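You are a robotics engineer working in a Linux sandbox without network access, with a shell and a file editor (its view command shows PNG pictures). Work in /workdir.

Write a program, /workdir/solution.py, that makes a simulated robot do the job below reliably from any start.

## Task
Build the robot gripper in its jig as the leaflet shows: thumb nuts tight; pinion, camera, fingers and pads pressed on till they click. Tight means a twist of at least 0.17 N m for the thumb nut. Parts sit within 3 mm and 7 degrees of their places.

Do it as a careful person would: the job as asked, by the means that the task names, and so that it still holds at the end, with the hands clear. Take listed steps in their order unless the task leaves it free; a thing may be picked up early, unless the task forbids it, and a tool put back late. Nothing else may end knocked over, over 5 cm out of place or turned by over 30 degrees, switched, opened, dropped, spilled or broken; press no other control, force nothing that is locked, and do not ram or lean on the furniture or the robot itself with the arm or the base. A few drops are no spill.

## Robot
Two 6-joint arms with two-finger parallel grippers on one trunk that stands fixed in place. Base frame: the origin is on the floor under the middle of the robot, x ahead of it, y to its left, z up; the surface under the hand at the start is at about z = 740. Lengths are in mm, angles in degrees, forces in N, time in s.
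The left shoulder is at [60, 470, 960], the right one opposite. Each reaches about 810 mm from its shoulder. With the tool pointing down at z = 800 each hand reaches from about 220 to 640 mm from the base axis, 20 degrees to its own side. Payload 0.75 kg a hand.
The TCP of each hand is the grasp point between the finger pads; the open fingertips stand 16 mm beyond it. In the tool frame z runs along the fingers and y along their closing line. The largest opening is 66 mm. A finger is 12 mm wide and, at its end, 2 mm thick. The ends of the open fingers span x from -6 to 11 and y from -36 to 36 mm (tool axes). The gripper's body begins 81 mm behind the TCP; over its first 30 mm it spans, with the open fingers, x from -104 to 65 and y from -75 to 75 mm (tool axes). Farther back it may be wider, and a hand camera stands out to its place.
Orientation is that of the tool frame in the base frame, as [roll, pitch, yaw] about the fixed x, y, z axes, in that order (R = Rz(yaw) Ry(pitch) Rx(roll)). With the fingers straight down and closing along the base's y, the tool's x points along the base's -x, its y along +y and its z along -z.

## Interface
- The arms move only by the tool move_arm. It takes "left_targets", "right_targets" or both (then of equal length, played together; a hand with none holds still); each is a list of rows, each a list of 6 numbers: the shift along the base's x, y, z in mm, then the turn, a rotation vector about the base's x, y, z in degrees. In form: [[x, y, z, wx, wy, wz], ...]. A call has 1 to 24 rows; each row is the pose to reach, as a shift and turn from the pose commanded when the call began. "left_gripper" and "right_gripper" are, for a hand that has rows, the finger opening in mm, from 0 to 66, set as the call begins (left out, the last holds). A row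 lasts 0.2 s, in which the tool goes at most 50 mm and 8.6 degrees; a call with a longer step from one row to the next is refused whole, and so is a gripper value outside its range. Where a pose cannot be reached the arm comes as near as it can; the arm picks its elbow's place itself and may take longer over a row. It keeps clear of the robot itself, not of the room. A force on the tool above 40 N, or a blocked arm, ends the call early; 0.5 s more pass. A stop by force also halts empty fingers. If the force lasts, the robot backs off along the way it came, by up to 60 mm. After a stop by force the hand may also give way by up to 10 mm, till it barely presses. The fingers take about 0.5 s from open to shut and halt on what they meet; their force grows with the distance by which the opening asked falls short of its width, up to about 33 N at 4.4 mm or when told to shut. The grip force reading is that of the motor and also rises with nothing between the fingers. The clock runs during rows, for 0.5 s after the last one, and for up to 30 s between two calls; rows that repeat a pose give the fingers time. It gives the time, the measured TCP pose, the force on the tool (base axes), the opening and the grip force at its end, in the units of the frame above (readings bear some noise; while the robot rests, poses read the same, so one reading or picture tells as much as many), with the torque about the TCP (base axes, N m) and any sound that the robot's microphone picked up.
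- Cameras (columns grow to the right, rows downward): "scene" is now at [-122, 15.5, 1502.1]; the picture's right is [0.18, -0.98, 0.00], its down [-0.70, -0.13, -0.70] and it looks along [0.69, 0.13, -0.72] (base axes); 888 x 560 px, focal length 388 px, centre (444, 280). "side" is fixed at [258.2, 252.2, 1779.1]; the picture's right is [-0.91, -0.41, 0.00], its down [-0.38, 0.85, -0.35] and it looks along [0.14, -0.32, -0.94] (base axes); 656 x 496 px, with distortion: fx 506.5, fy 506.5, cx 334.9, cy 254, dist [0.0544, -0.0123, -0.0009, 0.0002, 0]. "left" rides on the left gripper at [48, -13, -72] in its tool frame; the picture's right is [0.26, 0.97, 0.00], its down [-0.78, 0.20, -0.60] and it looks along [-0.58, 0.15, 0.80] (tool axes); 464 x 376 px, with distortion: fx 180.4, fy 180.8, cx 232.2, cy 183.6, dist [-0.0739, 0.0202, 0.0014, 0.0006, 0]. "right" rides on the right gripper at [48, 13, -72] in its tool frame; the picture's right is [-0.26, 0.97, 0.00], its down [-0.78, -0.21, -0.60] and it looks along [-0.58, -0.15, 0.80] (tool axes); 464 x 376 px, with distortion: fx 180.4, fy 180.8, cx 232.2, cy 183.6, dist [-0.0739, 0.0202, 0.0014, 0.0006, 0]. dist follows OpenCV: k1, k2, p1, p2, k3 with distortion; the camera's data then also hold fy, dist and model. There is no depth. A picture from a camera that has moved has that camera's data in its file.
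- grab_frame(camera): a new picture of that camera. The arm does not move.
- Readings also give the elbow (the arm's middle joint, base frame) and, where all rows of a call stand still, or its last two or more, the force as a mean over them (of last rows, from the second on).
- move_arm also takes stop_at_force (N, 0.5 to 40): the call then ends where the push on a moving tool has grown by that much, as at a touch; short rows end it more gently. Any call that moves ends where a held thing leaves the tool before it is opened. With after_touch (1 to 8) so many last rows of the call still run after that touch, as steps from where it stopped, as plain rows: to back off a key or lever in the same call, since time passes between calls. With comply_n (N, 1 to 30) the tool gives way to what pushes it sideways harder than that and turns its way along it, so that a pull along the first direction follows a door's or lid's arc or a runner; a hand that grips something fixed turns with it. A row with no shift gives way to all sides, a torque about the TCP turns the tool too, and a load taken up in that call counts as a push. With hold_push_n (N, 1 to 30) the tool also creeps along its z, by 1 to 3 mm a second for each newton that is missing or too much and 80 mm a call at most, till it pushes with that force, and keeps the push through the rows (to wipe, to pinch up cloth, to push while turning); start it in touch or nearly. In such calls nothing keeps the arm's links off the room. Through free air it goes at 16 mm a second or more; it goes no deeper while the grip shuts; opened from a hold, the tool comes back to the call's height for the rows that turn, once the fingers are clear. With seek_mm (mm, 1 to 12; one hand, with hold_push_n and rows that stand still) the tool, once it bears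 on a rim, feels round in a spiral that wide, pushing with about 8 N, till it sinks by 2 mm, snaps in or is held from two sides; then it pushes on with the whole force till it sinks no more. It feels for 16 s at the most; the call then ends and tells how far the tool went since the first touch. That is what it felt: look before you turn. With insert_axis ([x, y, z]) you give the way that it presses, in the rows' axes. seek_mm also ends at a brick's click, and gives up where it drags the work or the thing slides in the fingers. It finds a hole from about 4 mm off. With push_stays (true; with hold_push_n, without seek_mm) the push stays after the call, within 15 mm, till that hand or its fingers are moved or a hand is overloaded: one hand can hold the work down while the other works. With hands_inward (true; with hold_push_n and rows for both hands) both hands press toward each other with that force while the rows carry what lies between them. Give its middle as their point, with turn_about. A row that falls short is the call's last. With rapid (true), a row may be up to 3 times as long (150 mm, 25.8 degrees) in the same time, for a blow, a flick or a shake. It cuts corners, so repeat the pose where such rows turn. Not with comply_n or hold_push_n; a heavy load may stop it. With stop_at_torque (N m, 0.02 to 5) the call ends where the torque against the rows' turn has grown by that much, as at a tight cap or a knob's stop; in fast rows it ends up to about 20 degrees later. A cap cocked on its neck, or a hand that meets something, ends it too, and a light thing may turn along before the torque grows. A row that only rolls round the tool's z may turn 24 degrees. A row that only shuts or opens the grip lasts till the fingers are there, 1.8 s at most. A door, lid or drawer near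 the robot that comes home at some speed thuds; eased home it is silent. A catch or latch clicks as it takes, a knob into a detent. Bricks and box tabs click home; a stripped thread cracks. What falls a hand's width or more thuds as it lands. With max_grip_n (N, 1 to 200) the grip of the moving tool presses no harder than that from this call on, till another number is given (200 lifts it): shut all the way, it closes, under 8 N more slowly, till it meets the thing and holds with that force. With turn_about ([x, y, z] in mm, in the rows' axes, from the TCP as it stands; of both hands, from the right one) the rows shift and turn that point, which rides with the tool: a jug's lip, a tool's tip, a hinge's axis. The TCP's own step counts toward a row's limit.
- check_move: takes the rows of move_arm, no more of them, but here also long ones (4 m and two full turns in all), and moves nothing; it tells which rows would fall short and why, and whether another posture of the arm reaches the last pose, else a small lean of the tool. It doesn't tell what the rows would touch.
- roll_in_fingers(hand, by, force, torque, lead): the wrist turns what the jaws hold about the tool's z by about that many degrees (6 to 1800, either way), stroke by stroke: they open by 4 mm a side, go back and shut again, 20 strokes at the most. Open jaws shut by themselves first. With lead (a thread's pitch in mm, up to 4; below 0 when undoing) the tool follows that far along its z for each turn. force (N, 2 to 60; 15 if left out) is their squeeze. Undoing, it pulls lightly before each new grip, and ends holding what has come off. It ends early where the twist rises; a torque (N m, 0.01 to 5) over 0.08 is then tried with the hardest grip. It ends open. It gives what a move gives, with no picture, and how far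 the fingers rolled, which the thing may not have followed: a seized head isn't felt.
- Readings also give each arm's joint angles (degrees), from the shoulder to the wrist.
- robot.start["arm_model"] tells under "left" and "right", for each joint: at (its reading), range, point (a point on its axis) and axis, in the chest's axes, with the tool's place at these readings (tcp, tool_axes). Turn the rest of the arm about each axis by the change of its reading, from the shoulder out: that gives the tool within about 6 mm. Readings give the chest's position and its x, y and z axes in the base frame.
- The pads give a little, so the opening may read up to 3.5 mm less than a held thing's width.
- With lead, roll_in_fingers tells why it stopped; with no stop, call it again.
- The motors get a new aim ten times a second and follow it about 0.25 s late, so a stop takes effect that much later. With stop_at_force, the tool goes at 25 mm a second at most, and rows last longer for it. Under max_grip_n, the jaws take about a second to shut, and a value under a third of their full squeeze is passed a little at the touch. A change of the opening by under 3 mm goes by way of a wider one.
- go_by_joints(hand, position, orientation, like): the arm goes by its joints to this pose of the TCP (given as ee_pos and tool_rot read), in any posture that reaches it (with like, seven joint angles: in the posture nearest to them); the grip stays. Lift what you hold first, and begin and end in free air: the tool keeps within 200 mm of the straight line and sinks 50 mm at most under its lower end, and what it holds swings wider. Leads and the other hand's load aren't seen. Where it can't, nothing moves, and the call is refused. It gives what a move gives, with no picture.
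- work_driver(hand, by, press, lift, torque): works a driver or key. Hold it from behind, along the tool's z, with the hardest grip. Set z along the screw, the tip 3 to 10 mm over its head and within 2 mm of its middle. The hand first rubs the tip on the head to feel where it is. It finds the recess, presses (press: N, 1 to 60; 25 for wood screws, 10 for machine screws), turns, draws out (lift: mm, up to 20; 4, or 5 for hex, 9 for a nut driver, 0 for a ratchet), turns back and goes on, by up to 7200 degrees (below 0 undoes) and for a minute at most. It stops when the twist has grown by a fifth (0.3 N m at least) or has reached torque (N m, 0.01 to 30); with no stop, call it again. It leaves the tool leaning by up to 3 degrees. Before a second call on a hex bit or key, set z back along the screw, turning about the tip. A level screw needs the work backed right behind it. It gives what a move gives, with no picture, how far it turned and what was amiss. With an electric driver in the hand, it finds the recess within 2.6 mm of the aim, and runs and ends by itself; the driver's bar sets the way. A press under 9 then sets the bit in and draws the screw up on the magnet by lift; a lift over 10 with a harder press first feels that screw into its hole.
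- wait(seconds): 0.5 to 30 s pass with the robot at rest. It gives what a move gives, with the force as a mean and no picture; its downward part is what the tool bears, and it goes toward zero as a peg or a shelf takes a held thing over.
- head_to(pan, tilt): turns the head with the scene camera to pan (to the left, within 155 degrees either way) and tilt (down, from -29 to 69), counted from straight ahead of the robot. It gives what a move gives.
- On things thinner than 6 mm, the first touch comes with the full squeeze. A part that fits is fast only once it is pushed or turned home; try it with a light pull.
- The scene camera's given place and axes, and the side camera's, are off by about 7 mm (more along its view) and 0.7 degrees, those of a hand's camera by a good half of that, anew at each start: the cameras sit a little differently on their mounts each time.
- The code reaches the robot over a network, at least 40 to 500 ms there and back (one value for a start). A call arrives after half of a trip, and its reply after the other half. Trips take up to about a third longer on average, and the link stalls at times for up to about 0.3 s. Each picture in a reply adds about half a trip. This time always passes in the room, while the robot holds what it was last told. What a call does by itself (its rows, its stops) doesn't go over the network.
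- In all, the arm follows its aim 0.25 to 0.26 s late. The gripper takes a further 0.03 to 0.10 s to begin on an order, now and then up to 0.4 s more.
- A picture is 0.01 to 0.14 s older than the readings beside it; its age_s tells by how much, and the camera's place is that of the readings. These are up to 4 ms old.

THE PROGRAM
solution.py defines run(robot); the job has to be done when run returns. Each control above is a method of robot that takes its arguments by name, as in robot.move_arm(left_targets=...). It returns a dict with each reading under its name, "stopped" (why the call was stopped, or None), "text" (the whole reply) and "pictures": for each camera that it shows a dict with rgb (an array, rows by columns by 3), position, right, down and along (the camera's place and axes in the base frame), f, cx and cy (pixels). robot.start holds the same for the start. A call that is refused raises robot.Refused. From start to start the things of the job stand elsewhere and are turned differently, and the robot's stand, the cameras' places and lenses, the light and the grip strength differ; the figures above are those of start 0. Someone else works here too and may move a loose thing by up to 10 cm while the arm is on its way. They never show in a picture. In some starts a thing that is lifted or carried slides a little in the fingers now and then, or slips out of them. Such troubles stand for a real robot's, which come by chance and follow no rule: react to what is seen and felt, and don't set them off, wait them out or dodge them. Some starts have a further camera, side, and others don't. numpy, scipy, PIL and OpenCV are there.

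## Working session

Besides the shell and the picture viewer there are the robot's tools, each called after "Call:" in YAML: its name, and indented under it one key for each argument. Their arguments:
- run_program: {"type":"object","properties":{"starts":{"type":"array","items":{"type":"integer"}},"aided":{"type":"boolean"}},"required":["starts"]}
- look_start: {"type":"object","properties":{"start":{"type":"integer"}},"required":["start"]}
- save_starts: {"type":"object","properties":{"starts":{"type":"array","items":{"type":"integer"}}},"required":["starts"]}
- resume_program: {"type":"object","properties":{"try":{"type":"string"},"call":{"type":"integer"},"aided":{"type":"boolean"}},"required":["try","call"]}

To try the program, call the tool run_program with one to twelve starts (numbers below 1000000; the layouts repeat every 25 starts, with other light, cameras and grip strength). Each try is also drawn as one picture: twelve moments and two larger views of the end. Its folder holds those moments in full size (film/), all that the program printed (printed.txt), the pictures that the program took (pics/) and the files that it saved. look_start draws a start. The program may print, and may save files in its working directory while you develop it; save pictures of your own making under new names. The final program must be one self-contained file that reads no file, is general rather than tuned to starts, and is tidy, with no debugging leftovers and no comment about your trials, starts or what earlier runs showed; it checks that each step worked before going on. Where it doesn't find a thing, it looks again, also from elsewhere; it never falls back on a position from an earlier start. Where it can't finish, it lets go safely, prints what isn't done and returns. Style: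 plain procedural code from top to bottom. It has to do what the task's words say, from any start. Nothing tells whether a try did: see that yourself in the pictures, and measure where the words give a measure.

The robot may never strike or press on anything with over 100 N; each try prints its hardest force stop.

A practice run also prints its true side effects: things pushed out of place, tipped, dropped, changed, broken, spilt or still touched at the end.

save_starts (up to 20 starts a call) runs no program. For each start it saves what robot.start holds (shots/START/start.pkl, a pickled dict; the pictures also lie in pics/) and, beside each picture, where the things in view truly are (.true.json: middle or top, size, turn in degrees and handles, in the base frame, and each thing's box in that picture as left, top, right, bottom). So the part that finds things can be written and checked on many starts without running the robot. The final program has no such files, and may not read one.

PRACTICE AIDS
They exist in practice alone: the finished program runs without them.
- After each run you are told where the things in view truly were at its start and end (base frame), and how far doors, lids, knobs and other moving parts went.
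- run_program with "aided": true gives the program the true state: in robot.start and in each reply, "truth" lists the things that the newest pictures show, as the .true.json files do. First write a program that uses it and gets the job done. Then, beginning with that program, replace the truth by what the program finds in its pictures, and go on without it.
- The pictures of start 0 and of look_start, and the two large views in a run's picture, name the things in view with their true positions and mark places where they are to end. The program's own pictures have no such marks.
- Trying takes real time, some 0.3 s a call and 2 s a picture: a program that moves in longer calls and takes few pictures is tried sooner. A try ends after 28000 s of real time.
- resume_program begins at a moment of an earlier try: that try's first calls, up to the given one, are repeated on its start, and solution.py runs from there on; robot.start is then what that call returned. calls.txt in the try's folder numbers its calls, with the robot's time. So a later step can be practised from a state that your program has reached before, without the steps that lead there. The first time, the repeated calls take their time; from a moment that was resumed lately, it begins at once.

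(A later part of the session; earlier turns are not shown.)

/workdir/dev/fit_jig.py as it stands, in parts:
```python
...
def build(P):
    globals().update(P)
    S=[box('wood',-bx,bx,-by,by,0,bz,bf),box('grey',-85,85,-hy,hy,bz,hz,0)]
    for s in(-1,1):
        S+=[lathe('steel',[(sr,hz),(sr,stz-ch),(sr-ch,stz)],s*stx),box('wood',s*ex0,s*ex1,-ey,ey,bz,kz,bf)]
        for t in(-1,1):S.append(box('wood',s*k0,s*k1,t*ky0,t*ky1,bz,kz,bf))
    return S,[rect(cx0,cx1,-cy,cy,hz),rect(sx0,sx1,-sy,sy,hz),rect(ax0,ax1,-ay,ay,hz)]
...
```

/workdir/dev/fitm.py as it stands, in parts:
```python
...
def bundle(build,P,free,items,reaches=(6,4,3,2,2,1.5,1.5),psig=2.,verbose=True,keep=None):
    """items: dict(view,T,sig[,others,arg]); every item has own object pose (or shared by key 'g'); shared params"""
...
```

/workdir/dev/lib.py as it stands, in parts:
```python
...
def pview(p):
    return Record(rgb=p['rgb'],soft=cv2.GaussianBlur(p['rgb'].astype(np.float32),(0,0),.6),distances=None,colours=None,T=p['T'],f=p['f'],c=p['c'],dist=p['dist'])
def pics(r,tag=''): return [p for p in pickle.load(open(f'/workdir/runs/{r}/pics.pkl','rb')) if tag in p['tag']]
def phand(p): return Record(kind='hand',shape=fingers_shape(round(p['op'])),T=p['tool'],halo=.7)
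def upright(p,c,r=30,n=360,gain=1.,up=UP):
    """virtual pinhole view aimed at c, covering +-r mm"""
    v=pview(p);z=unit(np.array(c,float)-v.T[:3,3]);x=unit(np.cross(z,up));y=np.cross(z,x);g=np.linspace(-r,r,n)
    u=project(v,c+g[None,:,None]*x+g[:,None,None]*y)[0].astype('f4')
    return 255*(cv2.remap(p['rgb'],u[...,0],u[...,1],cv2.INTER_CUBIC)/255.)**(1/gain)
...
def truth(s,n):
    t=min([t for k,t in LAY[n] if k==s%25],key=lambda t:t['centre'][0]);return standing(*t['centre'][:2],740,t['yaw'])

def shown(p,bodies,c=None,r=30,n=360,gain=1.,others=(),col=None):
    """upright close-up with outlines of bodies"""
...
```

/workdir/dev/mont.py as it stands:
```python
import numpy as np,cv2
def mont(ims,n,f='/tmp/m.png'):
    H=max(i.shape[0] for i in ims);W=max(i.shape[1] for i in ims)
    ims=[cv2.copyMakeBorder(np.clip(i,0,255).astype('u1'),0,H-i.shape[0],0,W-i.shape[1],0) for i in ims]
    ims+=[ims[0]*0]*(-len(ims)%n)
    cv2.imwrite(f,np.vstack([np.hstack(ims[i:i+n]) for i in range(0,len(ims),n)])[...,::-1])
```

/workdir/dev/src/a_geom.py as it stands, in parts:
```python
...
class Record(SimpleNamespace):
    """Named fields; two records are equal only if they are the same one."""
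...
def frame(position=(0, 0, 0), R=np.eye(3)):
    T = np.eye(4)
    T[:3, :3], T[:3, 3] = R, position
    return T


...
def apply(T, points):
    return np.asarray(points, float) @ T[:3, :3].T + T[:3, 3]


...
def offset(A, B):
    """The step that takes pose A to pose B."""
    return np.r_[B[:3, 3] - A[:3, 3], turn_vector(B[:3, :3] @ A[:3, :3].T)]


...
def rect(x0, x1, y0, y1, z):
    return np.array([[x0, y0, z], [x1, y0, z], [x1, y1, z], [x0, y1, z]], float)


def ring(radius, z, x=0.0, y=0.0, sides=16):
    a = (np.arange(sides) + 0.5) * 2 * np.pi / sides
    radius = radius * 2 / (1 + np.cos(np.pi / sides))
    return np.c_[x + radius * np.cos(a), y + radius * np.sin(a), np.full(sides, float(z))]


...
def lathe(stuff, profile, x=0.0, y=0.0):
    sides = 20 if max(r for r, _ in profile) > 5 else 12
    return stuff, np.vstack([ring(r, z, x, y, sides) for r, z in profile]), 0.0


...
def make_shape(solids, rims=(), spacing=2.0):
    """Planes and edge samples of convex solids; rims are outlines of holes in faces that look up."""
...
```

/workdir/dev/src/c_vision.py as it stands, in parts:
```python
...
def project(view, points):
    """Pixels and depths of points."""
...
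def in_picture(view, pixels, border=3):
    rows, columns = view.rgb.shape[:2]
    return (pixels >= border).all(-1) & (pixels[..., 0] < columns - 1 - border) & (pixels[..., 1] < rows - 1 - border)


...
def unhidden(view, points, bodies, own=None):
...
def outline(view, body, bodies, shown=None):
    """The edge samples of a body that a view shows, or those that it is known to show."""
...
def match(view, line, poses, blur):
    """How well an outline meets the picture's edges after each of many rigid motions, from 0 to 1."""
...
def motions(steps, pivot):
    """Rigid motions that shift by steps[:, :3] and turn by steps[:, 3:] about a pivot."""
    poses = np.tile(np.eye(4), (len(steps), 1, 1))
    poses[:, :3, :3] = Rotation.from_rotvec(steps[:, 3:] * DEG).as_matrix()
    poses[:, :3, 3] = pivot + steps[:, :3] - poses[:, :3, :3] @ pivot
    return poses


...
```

View /tmp/m.png

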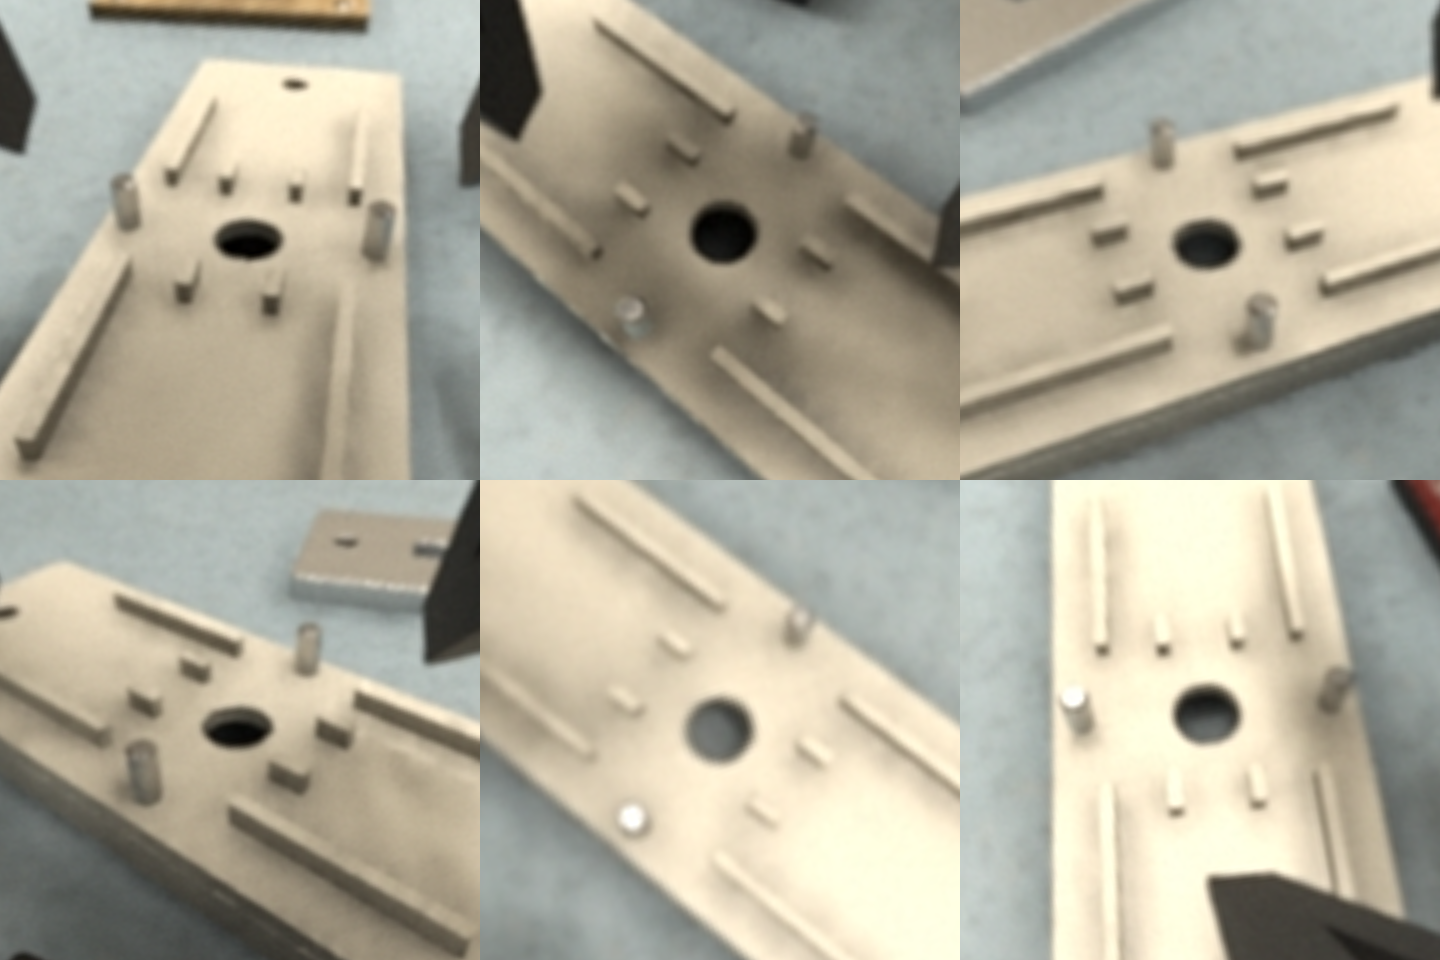

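```bash
cd /workdir && cat > dev/fitp.py <<'E'
from fitm import *
def gather(tag,build,P,starts=(1,7,12),dT=np.eye(4),name=None,T0=None,skip=()):
    items=[]
    sh=make_shape(*build(P))
    for s in starts:
        T=(truth(s,name or tag) if T0 is None else T0)@dT
        its=[dict(view=pview(p),T=T.copy(),sig=[3,3,2,.5,.5,2],others=[phand(p)],g=s,p=p,s=s,i=i) for i,p in enumerate(pics(f'014_start{s}',tag)) if (s,i) not in skip]
        items+=its
    bundle(build,dict(P),[],items,reaches=(10,8,6,4,3),verbose=False)
    return items
def loosen_items(items,sig=(.5,.5,.5,.15,.15,.15)):
    for it in items:
        it.pop('g');it['T0']=it['T'].copy();it['sig']=list(sig)
def show(items,ix,r=30,n=400,cols=3,gain=1.,dc=(0,0,0)):
    mont([shown(items[i]['view'],[items[i]['body']],c=apply(items[i]['T'],items[i]['body'].shape.middle+dc),r=r,n=n,gain=gain,others=items[i]['others']) for i in ix],cols)
def fit(tag,build,P,fixed=(),**k):
    items=gather(tag,build,P,**k);free=[k for k in P if k not in fixed]
    bundle(build,P,free,items,reaches=(5,4,3,3),verbose=False);loosen_items(items)
    bundle(build,P,free,items,reaches=(3,3,2,2,1.5,1.5,1.5));return items
E
cat > /tmp/f.py <<'E'
import sys;sys.path.insert(0,'/workdir/dev')
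from fitp import *
def deck(P):
    p=Record(**P);S=[box('w',-p.L,p.L,-p.W,p.W,0,p.H)]
    for s in(-1,1):
        S+=[lathe('steel',[(p.pr,p.H),(p.pr,p.ph-.5),(p.pr-.5,p.ph)],0,s*p.py)]
        for t in(-1,1):S+=[box('w',s*p.r0,s*p.r1,t*p.ry0,t*p.ry1,p.H,p.rh),box('w',s*p.b0,s*p.b1,t*p.by0,t*p.by1,p.H,p.bh)]
    return S,[ring(p.hr,p.H),ring(p.sr,p.H,p.sx),ring(p.sr,p.H,-p.sx)]
P=dict(L=85,W=29,H=12,pr=2.5,ph=22,py=24,r0=14,r1=54,ry0=18,ry1=20.5,rh=16,b0=12,b1=18,by0=6,by1=8,bh=16,hr=6.5,sr=3.7,sx=72)
I=fit('guide deck',deck,P,fixed=['sx'])
A=[shown(I[i]['view'],[I[i]['body']],r=60,n=460,others=I[i]['others']) for i in (0,3,6)]
def cover(P):
    p=Record(**P);S=[box('w',-p.L,p.L,-p.W,p.W,0,p.H),lathe('steel',[(p.pr,p.H),(p.pr,p.ph-.5),(p.pr-.5,p.ph)])]
    return S,[ring(p.sr,p.H,p.sx),ring(p.sr,p.H,-p.sx)]+[rect(s*p.a,s*p.b,-p.w,p.w,p.H) for s in(-1,1)]
P=dict(L=85,W=29,H=8,pr=2.5,ph=16,sr=3.7,sx=72,a=26,b=48,w=6)
I=fit('slotted cover',cover,P,fixed=['sx'],starts=(7,12))
A+=[shown(I[i]['view'],[I[i]['body']],r=60,n=460,others=I[i]['others']) for i in (0,3,15)]
mont(A,3)
E
python3 /tmp/f.py
```

```text
L=84.84,W=28.85,H=11.36,pr=2.39,ph=21.93,py=23.41,r0=13.85,r1=52.22,ry0=18.54,ry1=19.29,rh=14.42,b0=13.14,b1=19.84,by0=6.12,by1=8.21,bh=16.15,hr=6.42,sr=3.68 
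res [0.17 0.31 0.39 0.81] 27
L=84.89,W=28.81,H=3.97,pr=2.96,ph=11.77,sr=3.80,a=24.36,b=49.95,w=5.89 
res [0.07 0.14 0.17 0.28] 18
```

View /tmp/m.png

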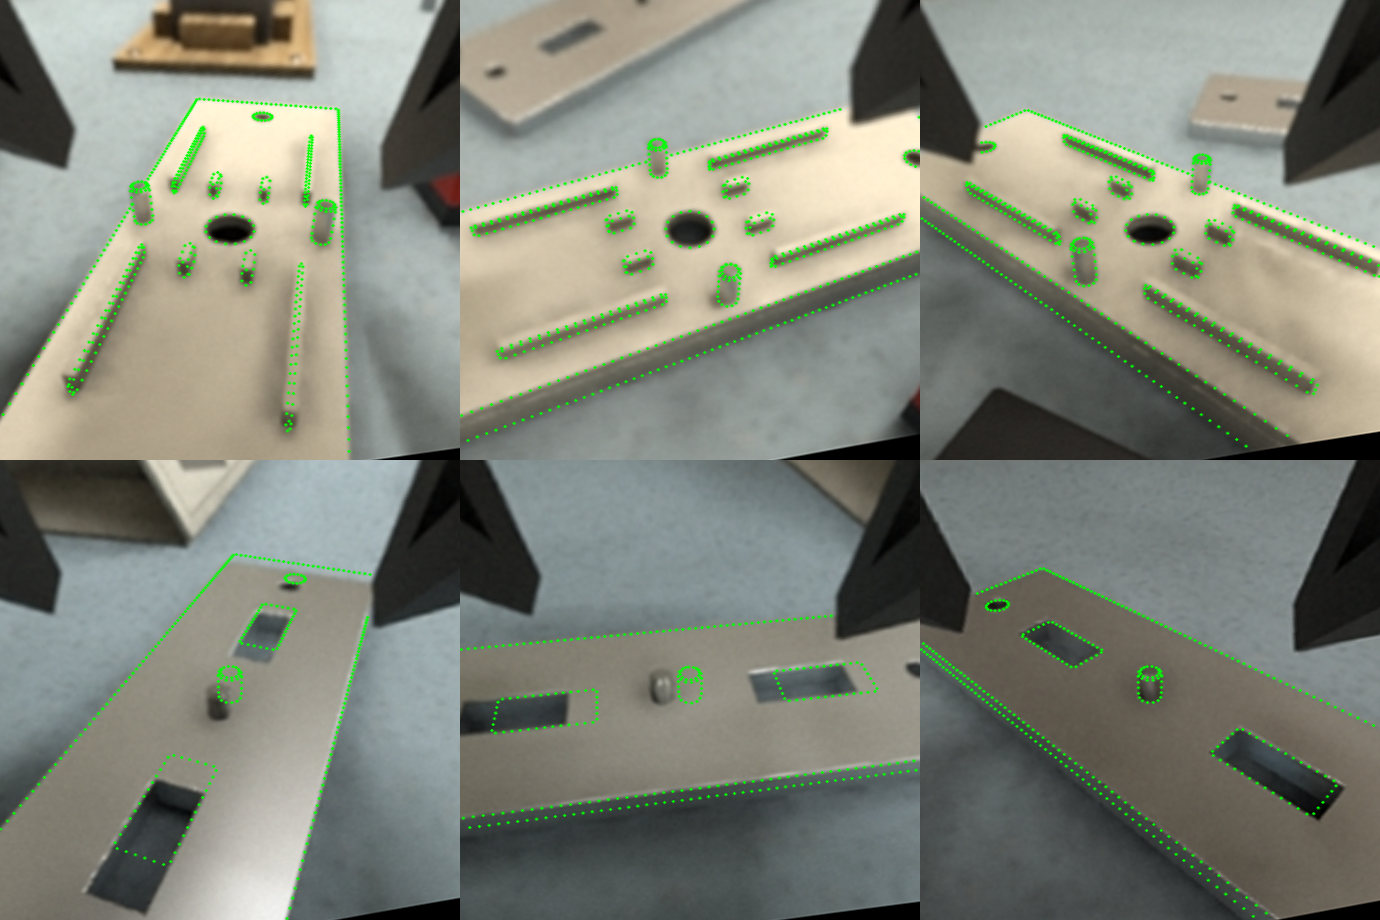

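```bash
cd /workdir && python3 - <<'E'
import sys;sys.path.insert(0,'/workdir/dev')
from lib import *
A=[]
for s,i,c in((7,0,(-37,0,5)),(7,3,(0,-20,5)),(12,6,(37,-8,5)),(12,0,(-37,0,5)),(12,7,(0,0,5)),(7,6,(30,-10,5))):
    A.append(upright(pics(f'014_start{s}','slotted cover')[i],apply(truth(s,'slotted cover'),c),30,420,1.3))
mont(A,3)
E
```

```text
(no output)
```

View /tmp/m.png

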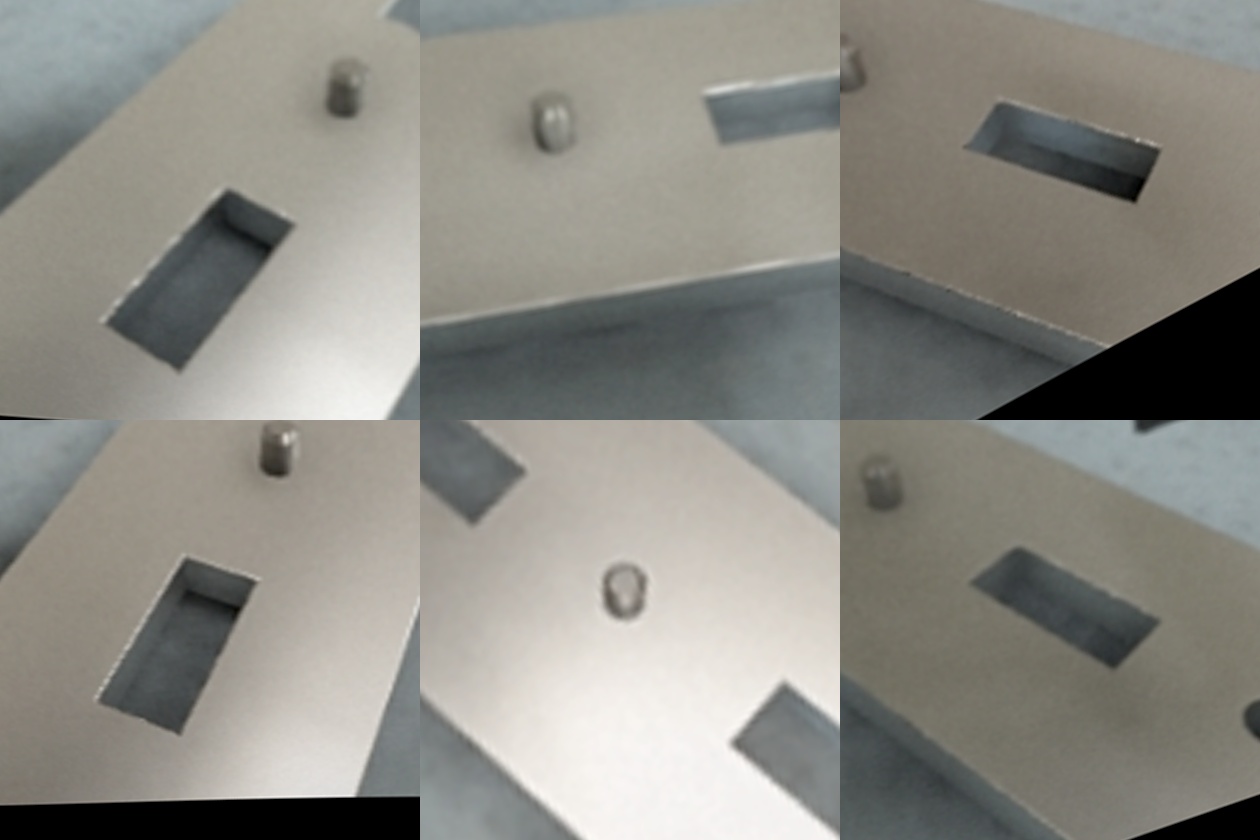

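```bash
cd /workdir && python3 - <<'E'
s=open('dev/fitp.py').read()
s=s.replace("""        items+=its
""","""        items+=its
        best=T
        for sc,bl in((1,4),(.4,2.5),(.15,1.5)):
            st=RANDOM.normal(size=(1500,6))*[6,6,1.5,0,0,3]*sc;st[0]=0;M=motions(st,best[:3,3]);tot=0
            for it in its:
                b=Record(shape=sh,T=best,kind='x',halo=-.08);l=outline(it['view'],b,[b]+it['others'])
                if len(l.index)<10:continue
                k=np.searchsorted(np.cumsum(l.length),(np.arange(100)+.5)/100*l.length.sum());l=Record(**{a:v[k] for a,v in vars(l).items()})
                tot=tot+match(it['view'],l,M,bl)
            best=M[np.argmax(tot)]@best
        for it in its:it['T']=best.copy();it['view'].distances=None
        print(s,offset(T,best))
""").replace("reaches=(10,8,6,4,3)","reaches=(4,3)").replace("reaches=(5,4,3,3),verbose=False","reaches=R0,verbose=False").replace("fixed=(),**k","fixed=(),R0=(4,3,3),**k")
open('dev/fitp.py','w').write(s)
s=open('/tmp/f.py').read()
s=s.replace("P=dict(L=85,W=29,H=12,pr=2.5,ph=22,py=24,r0=14,r1=54,ry0=18,ry1=20.5,rh=16,b0=12,b1=18,by0=6,by1=8,bh=16,hr=6.5,sr=3.7,sx=72)","P=dict(L=85,W=29,H=11.5,pr=2.5,ph=22,py=23.4,r0=14,r1=52,ry0=18,ry1=20.5,rh=16,b0=13,b1=20,by0=6,by1=8.3,bh=16,hr=6.5,sr=3.7,sx=72)")
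s=s.replace("fixed=['sx'])","fixed=['sx'],R0=(2,2))").replace("[rect(s*p.a,s*p.b,-p.w,p.w,p.H) for s in(-1,1)]","[rect(p.a,p.b,-p.w,p.w,p.H),rect(-p.c,-p.d,-p.w,p.w,p.H)]").replace("pr=2.5,ph=16,sr=3.7,sx=72,a=26,b=48,w=6","pr=3,ph=16,sr=3.7,sx=72,a=24.4,b=51,c=24.4,d=50,w=6").replace("fixed=['sx'],starts","fixed=['sx','H'],starts").replace("for i in (0,3,6)]","for i in (0,)]").replace("(0,3,15)","(0,15)")
open('/tmp/f.py','w').write(s)
E
python3 /tmp/f.py
```

```text
1 [-1.61 -0.61 -0.26  0.    0.   -0.04]
7 [-5.18  8.02 -0.43  0.    0.    0.65]
12 [ 1.96  2.35 -0.27  0.    0.    1.02]
L=84.88,W=28.89,H=11.47,pr=2.38,ph=21.98,py=23.44,r0=14.24,r1=51.81,ry0=17.83,ry1=20.14,rh=16.18,b0=13.20,b1=19.83,by0=6.04,by1=8.35,bh=16.29,hr=6.40,sr=3.67 
res [0.12 0.15 0.18 0.24] 27
7 [-6.25  8.17 -1.93  0.    0.    0.64]
12 [ 1.67  3.33 -1.14  0.    0.   -0.19]
L=84.78,W=28.72,pr=2.96,ph=15.76,sr=3.80,a=24.34,b=51.68,c=24.41,d=51.58,w=5.87 
res [0.09 0.17 0.2  0.3 ] 18
```

View /tmp/m.png

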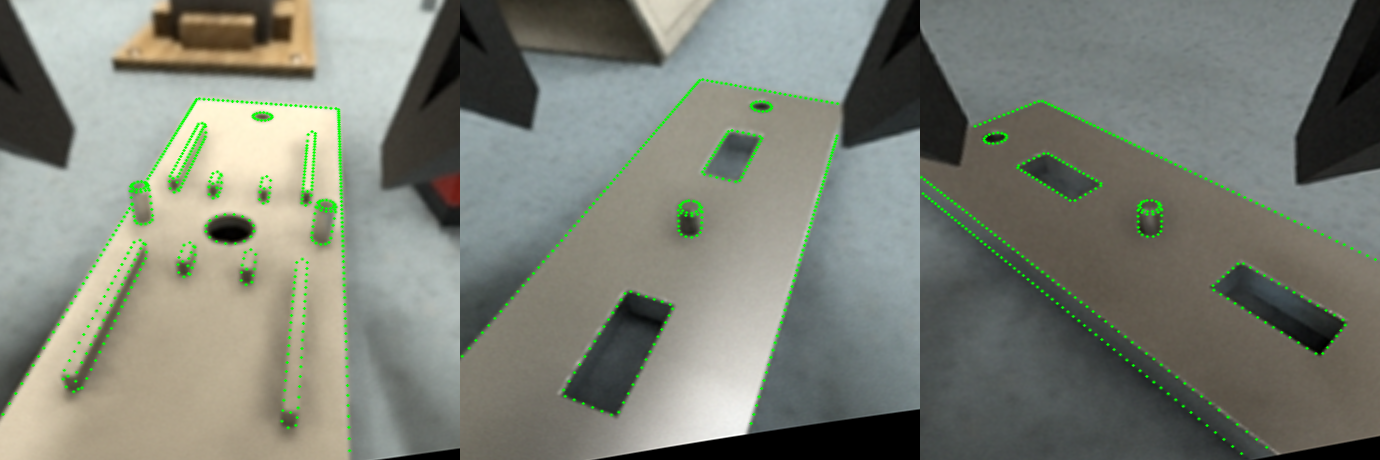

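```bash
cd /workdir && python3 - <<'E'
import sys;sys.path.insert(0,'/workdir/dev')
from lib import *
A=[]
n='orange rack bar'
for s,i in((1,0),(1,1),(1,3),(1,5),(1,6),(1,7)):
    A.append(upright(pics(f'014_start{s}',n)[i],apply(truth(s,n),(5,0,12)),42,480,1.3))
mont(A,3)
E
```

```text
(no output)
```

View /tmp/m.png

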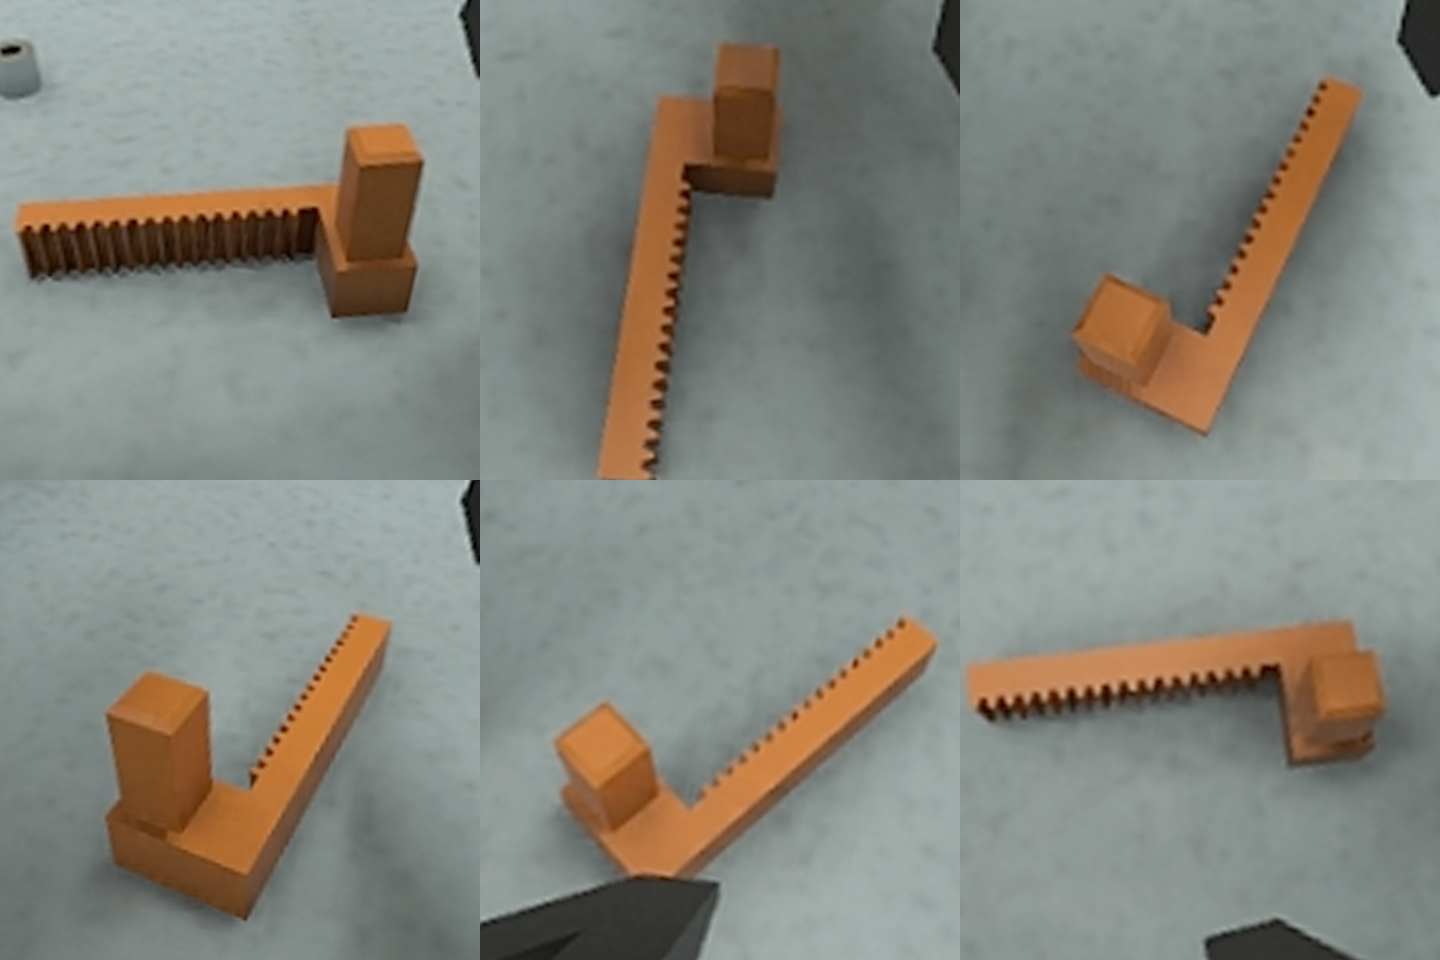

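```bash
cd /workdir && cat > /tmp/f.py <<'E'
import sys;sys.path.insert(0,'/workdir/dev')
from fitp import *
def rack(P):
    p=Record(**P)
    return [box('o',p.x0,p.xa,p.y0,p.y1,0,p.H),box('o',p.xa,p.xb,p.ya,p.y1,0,p.H),('o',np.vstack([rect(-p.a,p.a,-p.b,p.b,p.H),rect(-p.a,p.a,-p.b,p.b,p.h1),rect(-p.a+p.c,p.a-p.c,-p.b+p.c,p.b-p.c,p.h2)]),0)],[]
A=[]
for n in('orange rack bar','blue rack bar'):
    P=dict(x0=-63,xa=-7,xb=7,y0=10,y1=17,ya=-7,H=12,a=5,b=5,h1=32,h2=33.5,c=1)
    I=fit(n,rack,P,dT=frame((28,-5,0)));print([I[k]['T'][2,3] for k in(0,10,20)])
    A+=[shown(I[i]['view'],[I[i]['body']],r=42,n=400,others=I[i]['others'],gain=1.3) for i in (0,5)]
B=[]
for n,s,ii in(('brass pinion',1,(0,2)),('steel roller',1,(0,2)),('cover spacer',1,(0,2)),('palm camera',1,(0,2)),('thumb nut',7,(0,2)),('servo motor',1,(0,6))):
    for i in ii:B.append(upright(pics(f'014_start{s}',n)[i],apply(truth(s,n),(0,0,9 if n[1]!='e' else 30)),19 if n[1]!='e' else 35,400,1.5))
mont(A+B,4)
E
python3 /tmp/f.py
```

```text
1 [ 3.42  0.49 -0.53  0.    0.    1.03]
7 [-0.2   4.92 -0.13  0.    0.    1.25]
12 [ 0.82 -2.08 -0.01  0.    0.    1.04]
x0=-62.85,xa=-7.10,xb=6.90,y0=9.45,y1=16.88,ya=-6.94,H=11.87,a=4.96,b=4.99,h1=32.18(1.1),h2=32.17,c=0.01 
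res [0.11 0.17 0.22 0.28] 26
[np.float64(739.6736823915636), np.float64(739.9151378189051), np.float64(739.6963730753654)]
1 [3.94 1.83 0.67 0.   0.   0.35]
7 [ 2.43  5.25 -0.18  0.    0.    1.43]
12 [ 0.63 -2.38 -0.5   0.    0.   -0.42]
x0=-62.84,xa=-7.04,xb=6.99,y0=9.11,y1=16.89,ya=-6.91,H=11.88,a=5.00,b=5.00,h1=32.07(0.2),h2=32.74,c=0.32 
res [0.09 0.21 0.26 0.3 ] 26
[np.float64(741.0455083578041), np.float64(739.971938111231), np.float64(739.6302290058971)]
```

View /tmp/m.png

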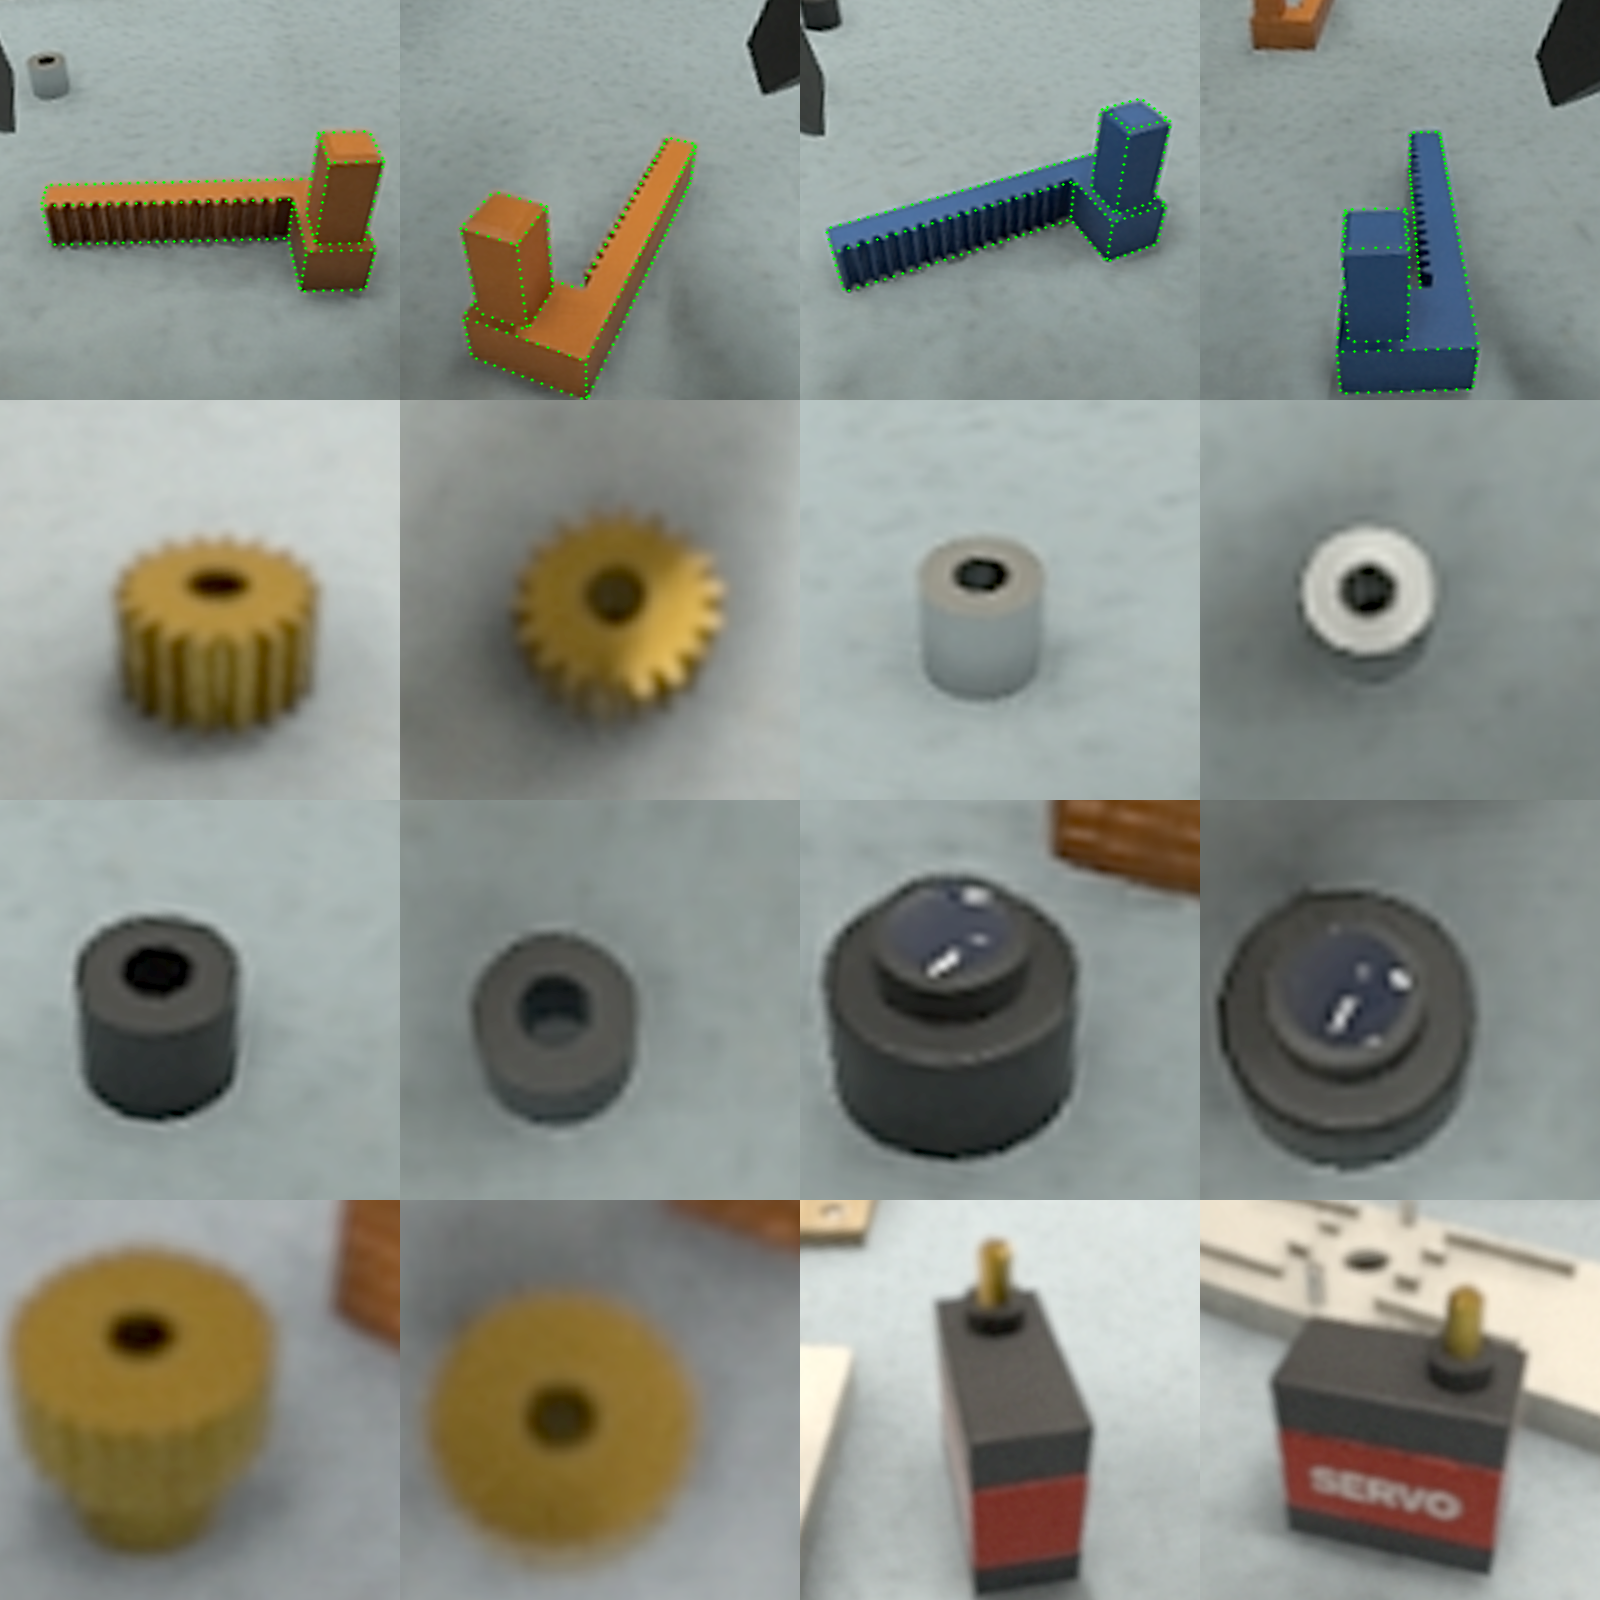

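```bash
cd /workdir && sed -i 's/        print(s,offset(T,best))/        pass/' dev/fitp.py && cat > /tmp/f.py <<'E'
import sys;sys.path.insert(0,'/workdir/dev')
from fitp import *
def tube(P):
    p=Record(**P);return [lathe('o',[(p.r,0),(p.r,p.h)])],[ring(p.b,p.h,sides=12)]
def cam(P):
    p=Record(**P);return [lathe('o',[(p.r,0),(p.r,p.h)]),lathe('o',[(p.r2,p.h),(p.r2,p.h2)])],[ring(p.b,p.h2,sides=12)]
def servo(P):
    p=Record(**P);return [box('k',-p.L,p.L,-p.W,p.W,0,p.z1),box('r',-p.L,p.L,-p.W,p.W,p.z1,p.z2),box('k',-p.L,p.L,-p.W,p.W,p.z2,p.H),lathe('k',[(p.r,p.H),(p.r,p.h)],p.x),lathe('b',[(p.r2,p.h),(p.r2,p.h2-1),(p.r2-.8,p.h2)],p.x)],[]
def bx(P):
    p=Record(**P);return [box('k',-p.L,p.L,-p.W,p.W,0,p.H)],[]
A=[]
for n,b,P,st,r in(('brass pinion',tube,dict(r=9,h=11,b=2.9),(1,7,12),18),('steel roller',tube,dict(r=6,h=11,b=2.6),(1,12),18),('cover spacer',tube,dict(r=7.7,h=13,b=3.3),(1,7,12),18),
  ('palm camera',cam,dict(r=12,h=14,r2=7.3,h2=19,b=6),(1,7,12),20),('thumb nut',cam,dict(r=7.5,h=12,r2=12,h2=22,b=3),(7,12),20),
  ('servo motor',servo,dict(L=20,W=10,H=39.5,z1=8,z2=30,r=5.5,h=44,x=10,r2=2.9,h2=55),(1,7,12),38),('battery pack',bx,dict(L=9,W=16,H=39.5),(1,7,12),32),('motor controller',bx,dict(L=7,W=19,H=39.5),(1,7,12),32)):
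    print(n);I=fit(n,b,P,starts=st);print(np.mean([i['T'][2,3] for i in I]).round(1))
    A+=[shown(I[i]['view'],[I[i]['body']],r=r,n=330,others=I[i]['others'],gain=1.3) for i in (0,)]
n='orange finger'
for s,i in((1,0),(1,3),(1,6),(1,7)):A.append(upright(pics(f'014_start{s}',n)[i],apply(truth(s,n),(0,0,34)),32,330,1.3))
mont(A,4)
E
python3 /tmp/f.py
```

```text
brass pinion
r=9.28,h=10.83,b=2.97 
res [0.31 0.4  0.47 0.51] 25
739.8
steel roller
r=6.12,h=11.02,b=2.59 
res [0.05 0.14 0.2  0.26] 18
739.7
cover spacer
r=7.67,h=12.30,b=3.21 
res [0.07 0.12 0.17 0.18] 26
740.9
palm camera
r=11.77,h=13.53,r2=7.21,h2=18.81,b=7.28 
res [0.14 0.16 0.26 0.38] 15
740.4
thumb nut
r=7.46,h=11.72(0.2),r2=11.69,h2=21.65(0.2),b=2.84 
res [0.08 0.13 0.16 0.21] 13
740.0
servo motor
L=19.79,W=9.82,H=38.21,z1=8.08,z2=27.86,r=5.60,h=43.60,x=9.94,r2=2.83,h2=54.10 
res [0.14 0.31 0.4  0.52] 26
740.6
battery pack
L=9.02,W=15.95,H=38.34 
res [0.07 0.1  0.12 0.18] 15
740.8
motor controller
L=6.99,W=18.88,H=38.27 
res [0.08 0.11 0.13 0.15] 15
741.0
```

View /tmp/m.png

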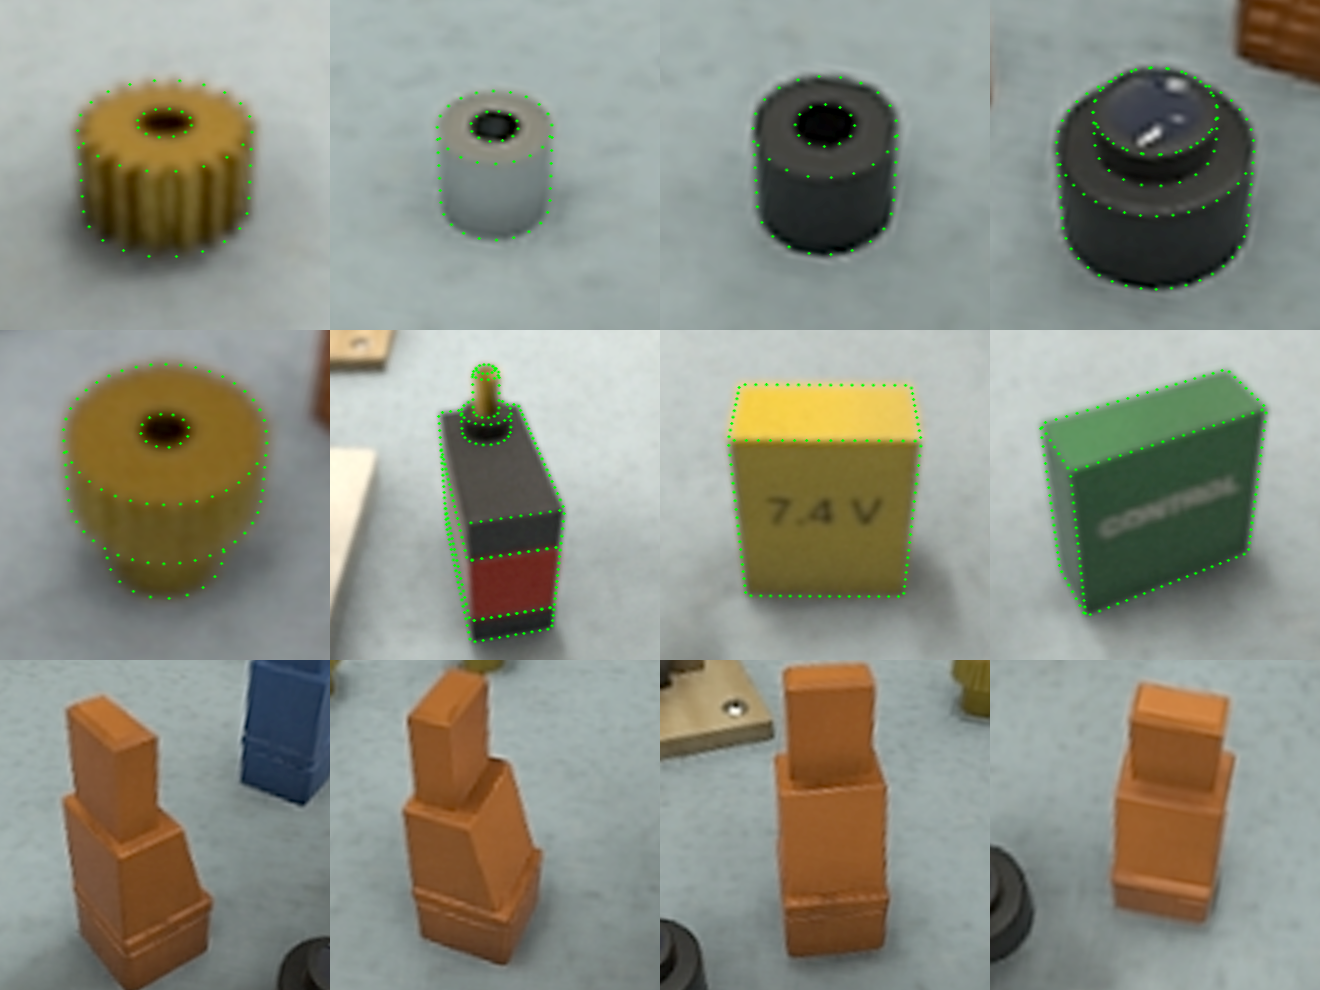

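```bash
cd /workdir && cat > /tmp/f.py <<'E'
import sys;sys.path.insert(0,'/workdir/dev')
from fitp import *
def finger(P):
    p=Record(**P)
    return [box('o',-p.a,p.a,-p.a,p.a,0,p.h1),('o',np.vstack([rect(p.x0,p.x1,-p.w,p.w,p.h1),rect(p.x2,p.x3,-p.w,p.w,p.h2)]),0),box('o',p.b0,p.b1,-p.bw,p.bw,p.h2,p.h3)],[]
P=dict(a=11,h1=17,x0=-11,x1=10,w=10,x2=-11,x3=2,h2=42,b0=-9,b1=-1,bw=8,h3=59)
I=fit('orange finger',finger,P,R0=(6,5,4,3));print(np.mean([i['T'][2,3] for i in I]).round(1))
A=[shown(I[i]['view'],[I[i]['body']],r=34,n=330,others=I[i]['others'],gain=1.3) for i in (0,3,6,7)]
c=np.array([563,-310,753.]);L=[]
for k,p in enumerate(pics('014_start1')):
    if p['cam']=='right':
        v=pview(p);u,d=project(v,c)
        if in_picture(v,u,30) and unhidden(v,c[None],[phand(p)])[0]:L.append((round(np.linalg.norm(c-v.T[:3,3])),k))
print(sorted(L)[:20]);Q=pics('014_start1')
A+=[upright(Q[k],c,24,330,1.3) for d,k in sorted(L)[:8]]
mont(A,4)
E
python3 /tmp/f.py
```

```text
a=10.60,h1=15.49,x0=-10.59,x1=10.57,w=10.31,x2=-10.53,x3=2.49,h2=39.33,b0=-8.68,b1=-0.76,bw=7.95,h3=58.80 
res [0.14 0.24 0.27 0.32] 27
740.4
[(129, 92), (129, 104), (142, 102), (143, 93), (144, 103), (151, 105), (154, 101), (157, 94), (162, 89), (163, 84), (163, 99), (165, 100), (172, 91), (178, 90), (179, 97), (179, 98), (182, 106), (195, 79), (196, 87), (201, 85)]
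```

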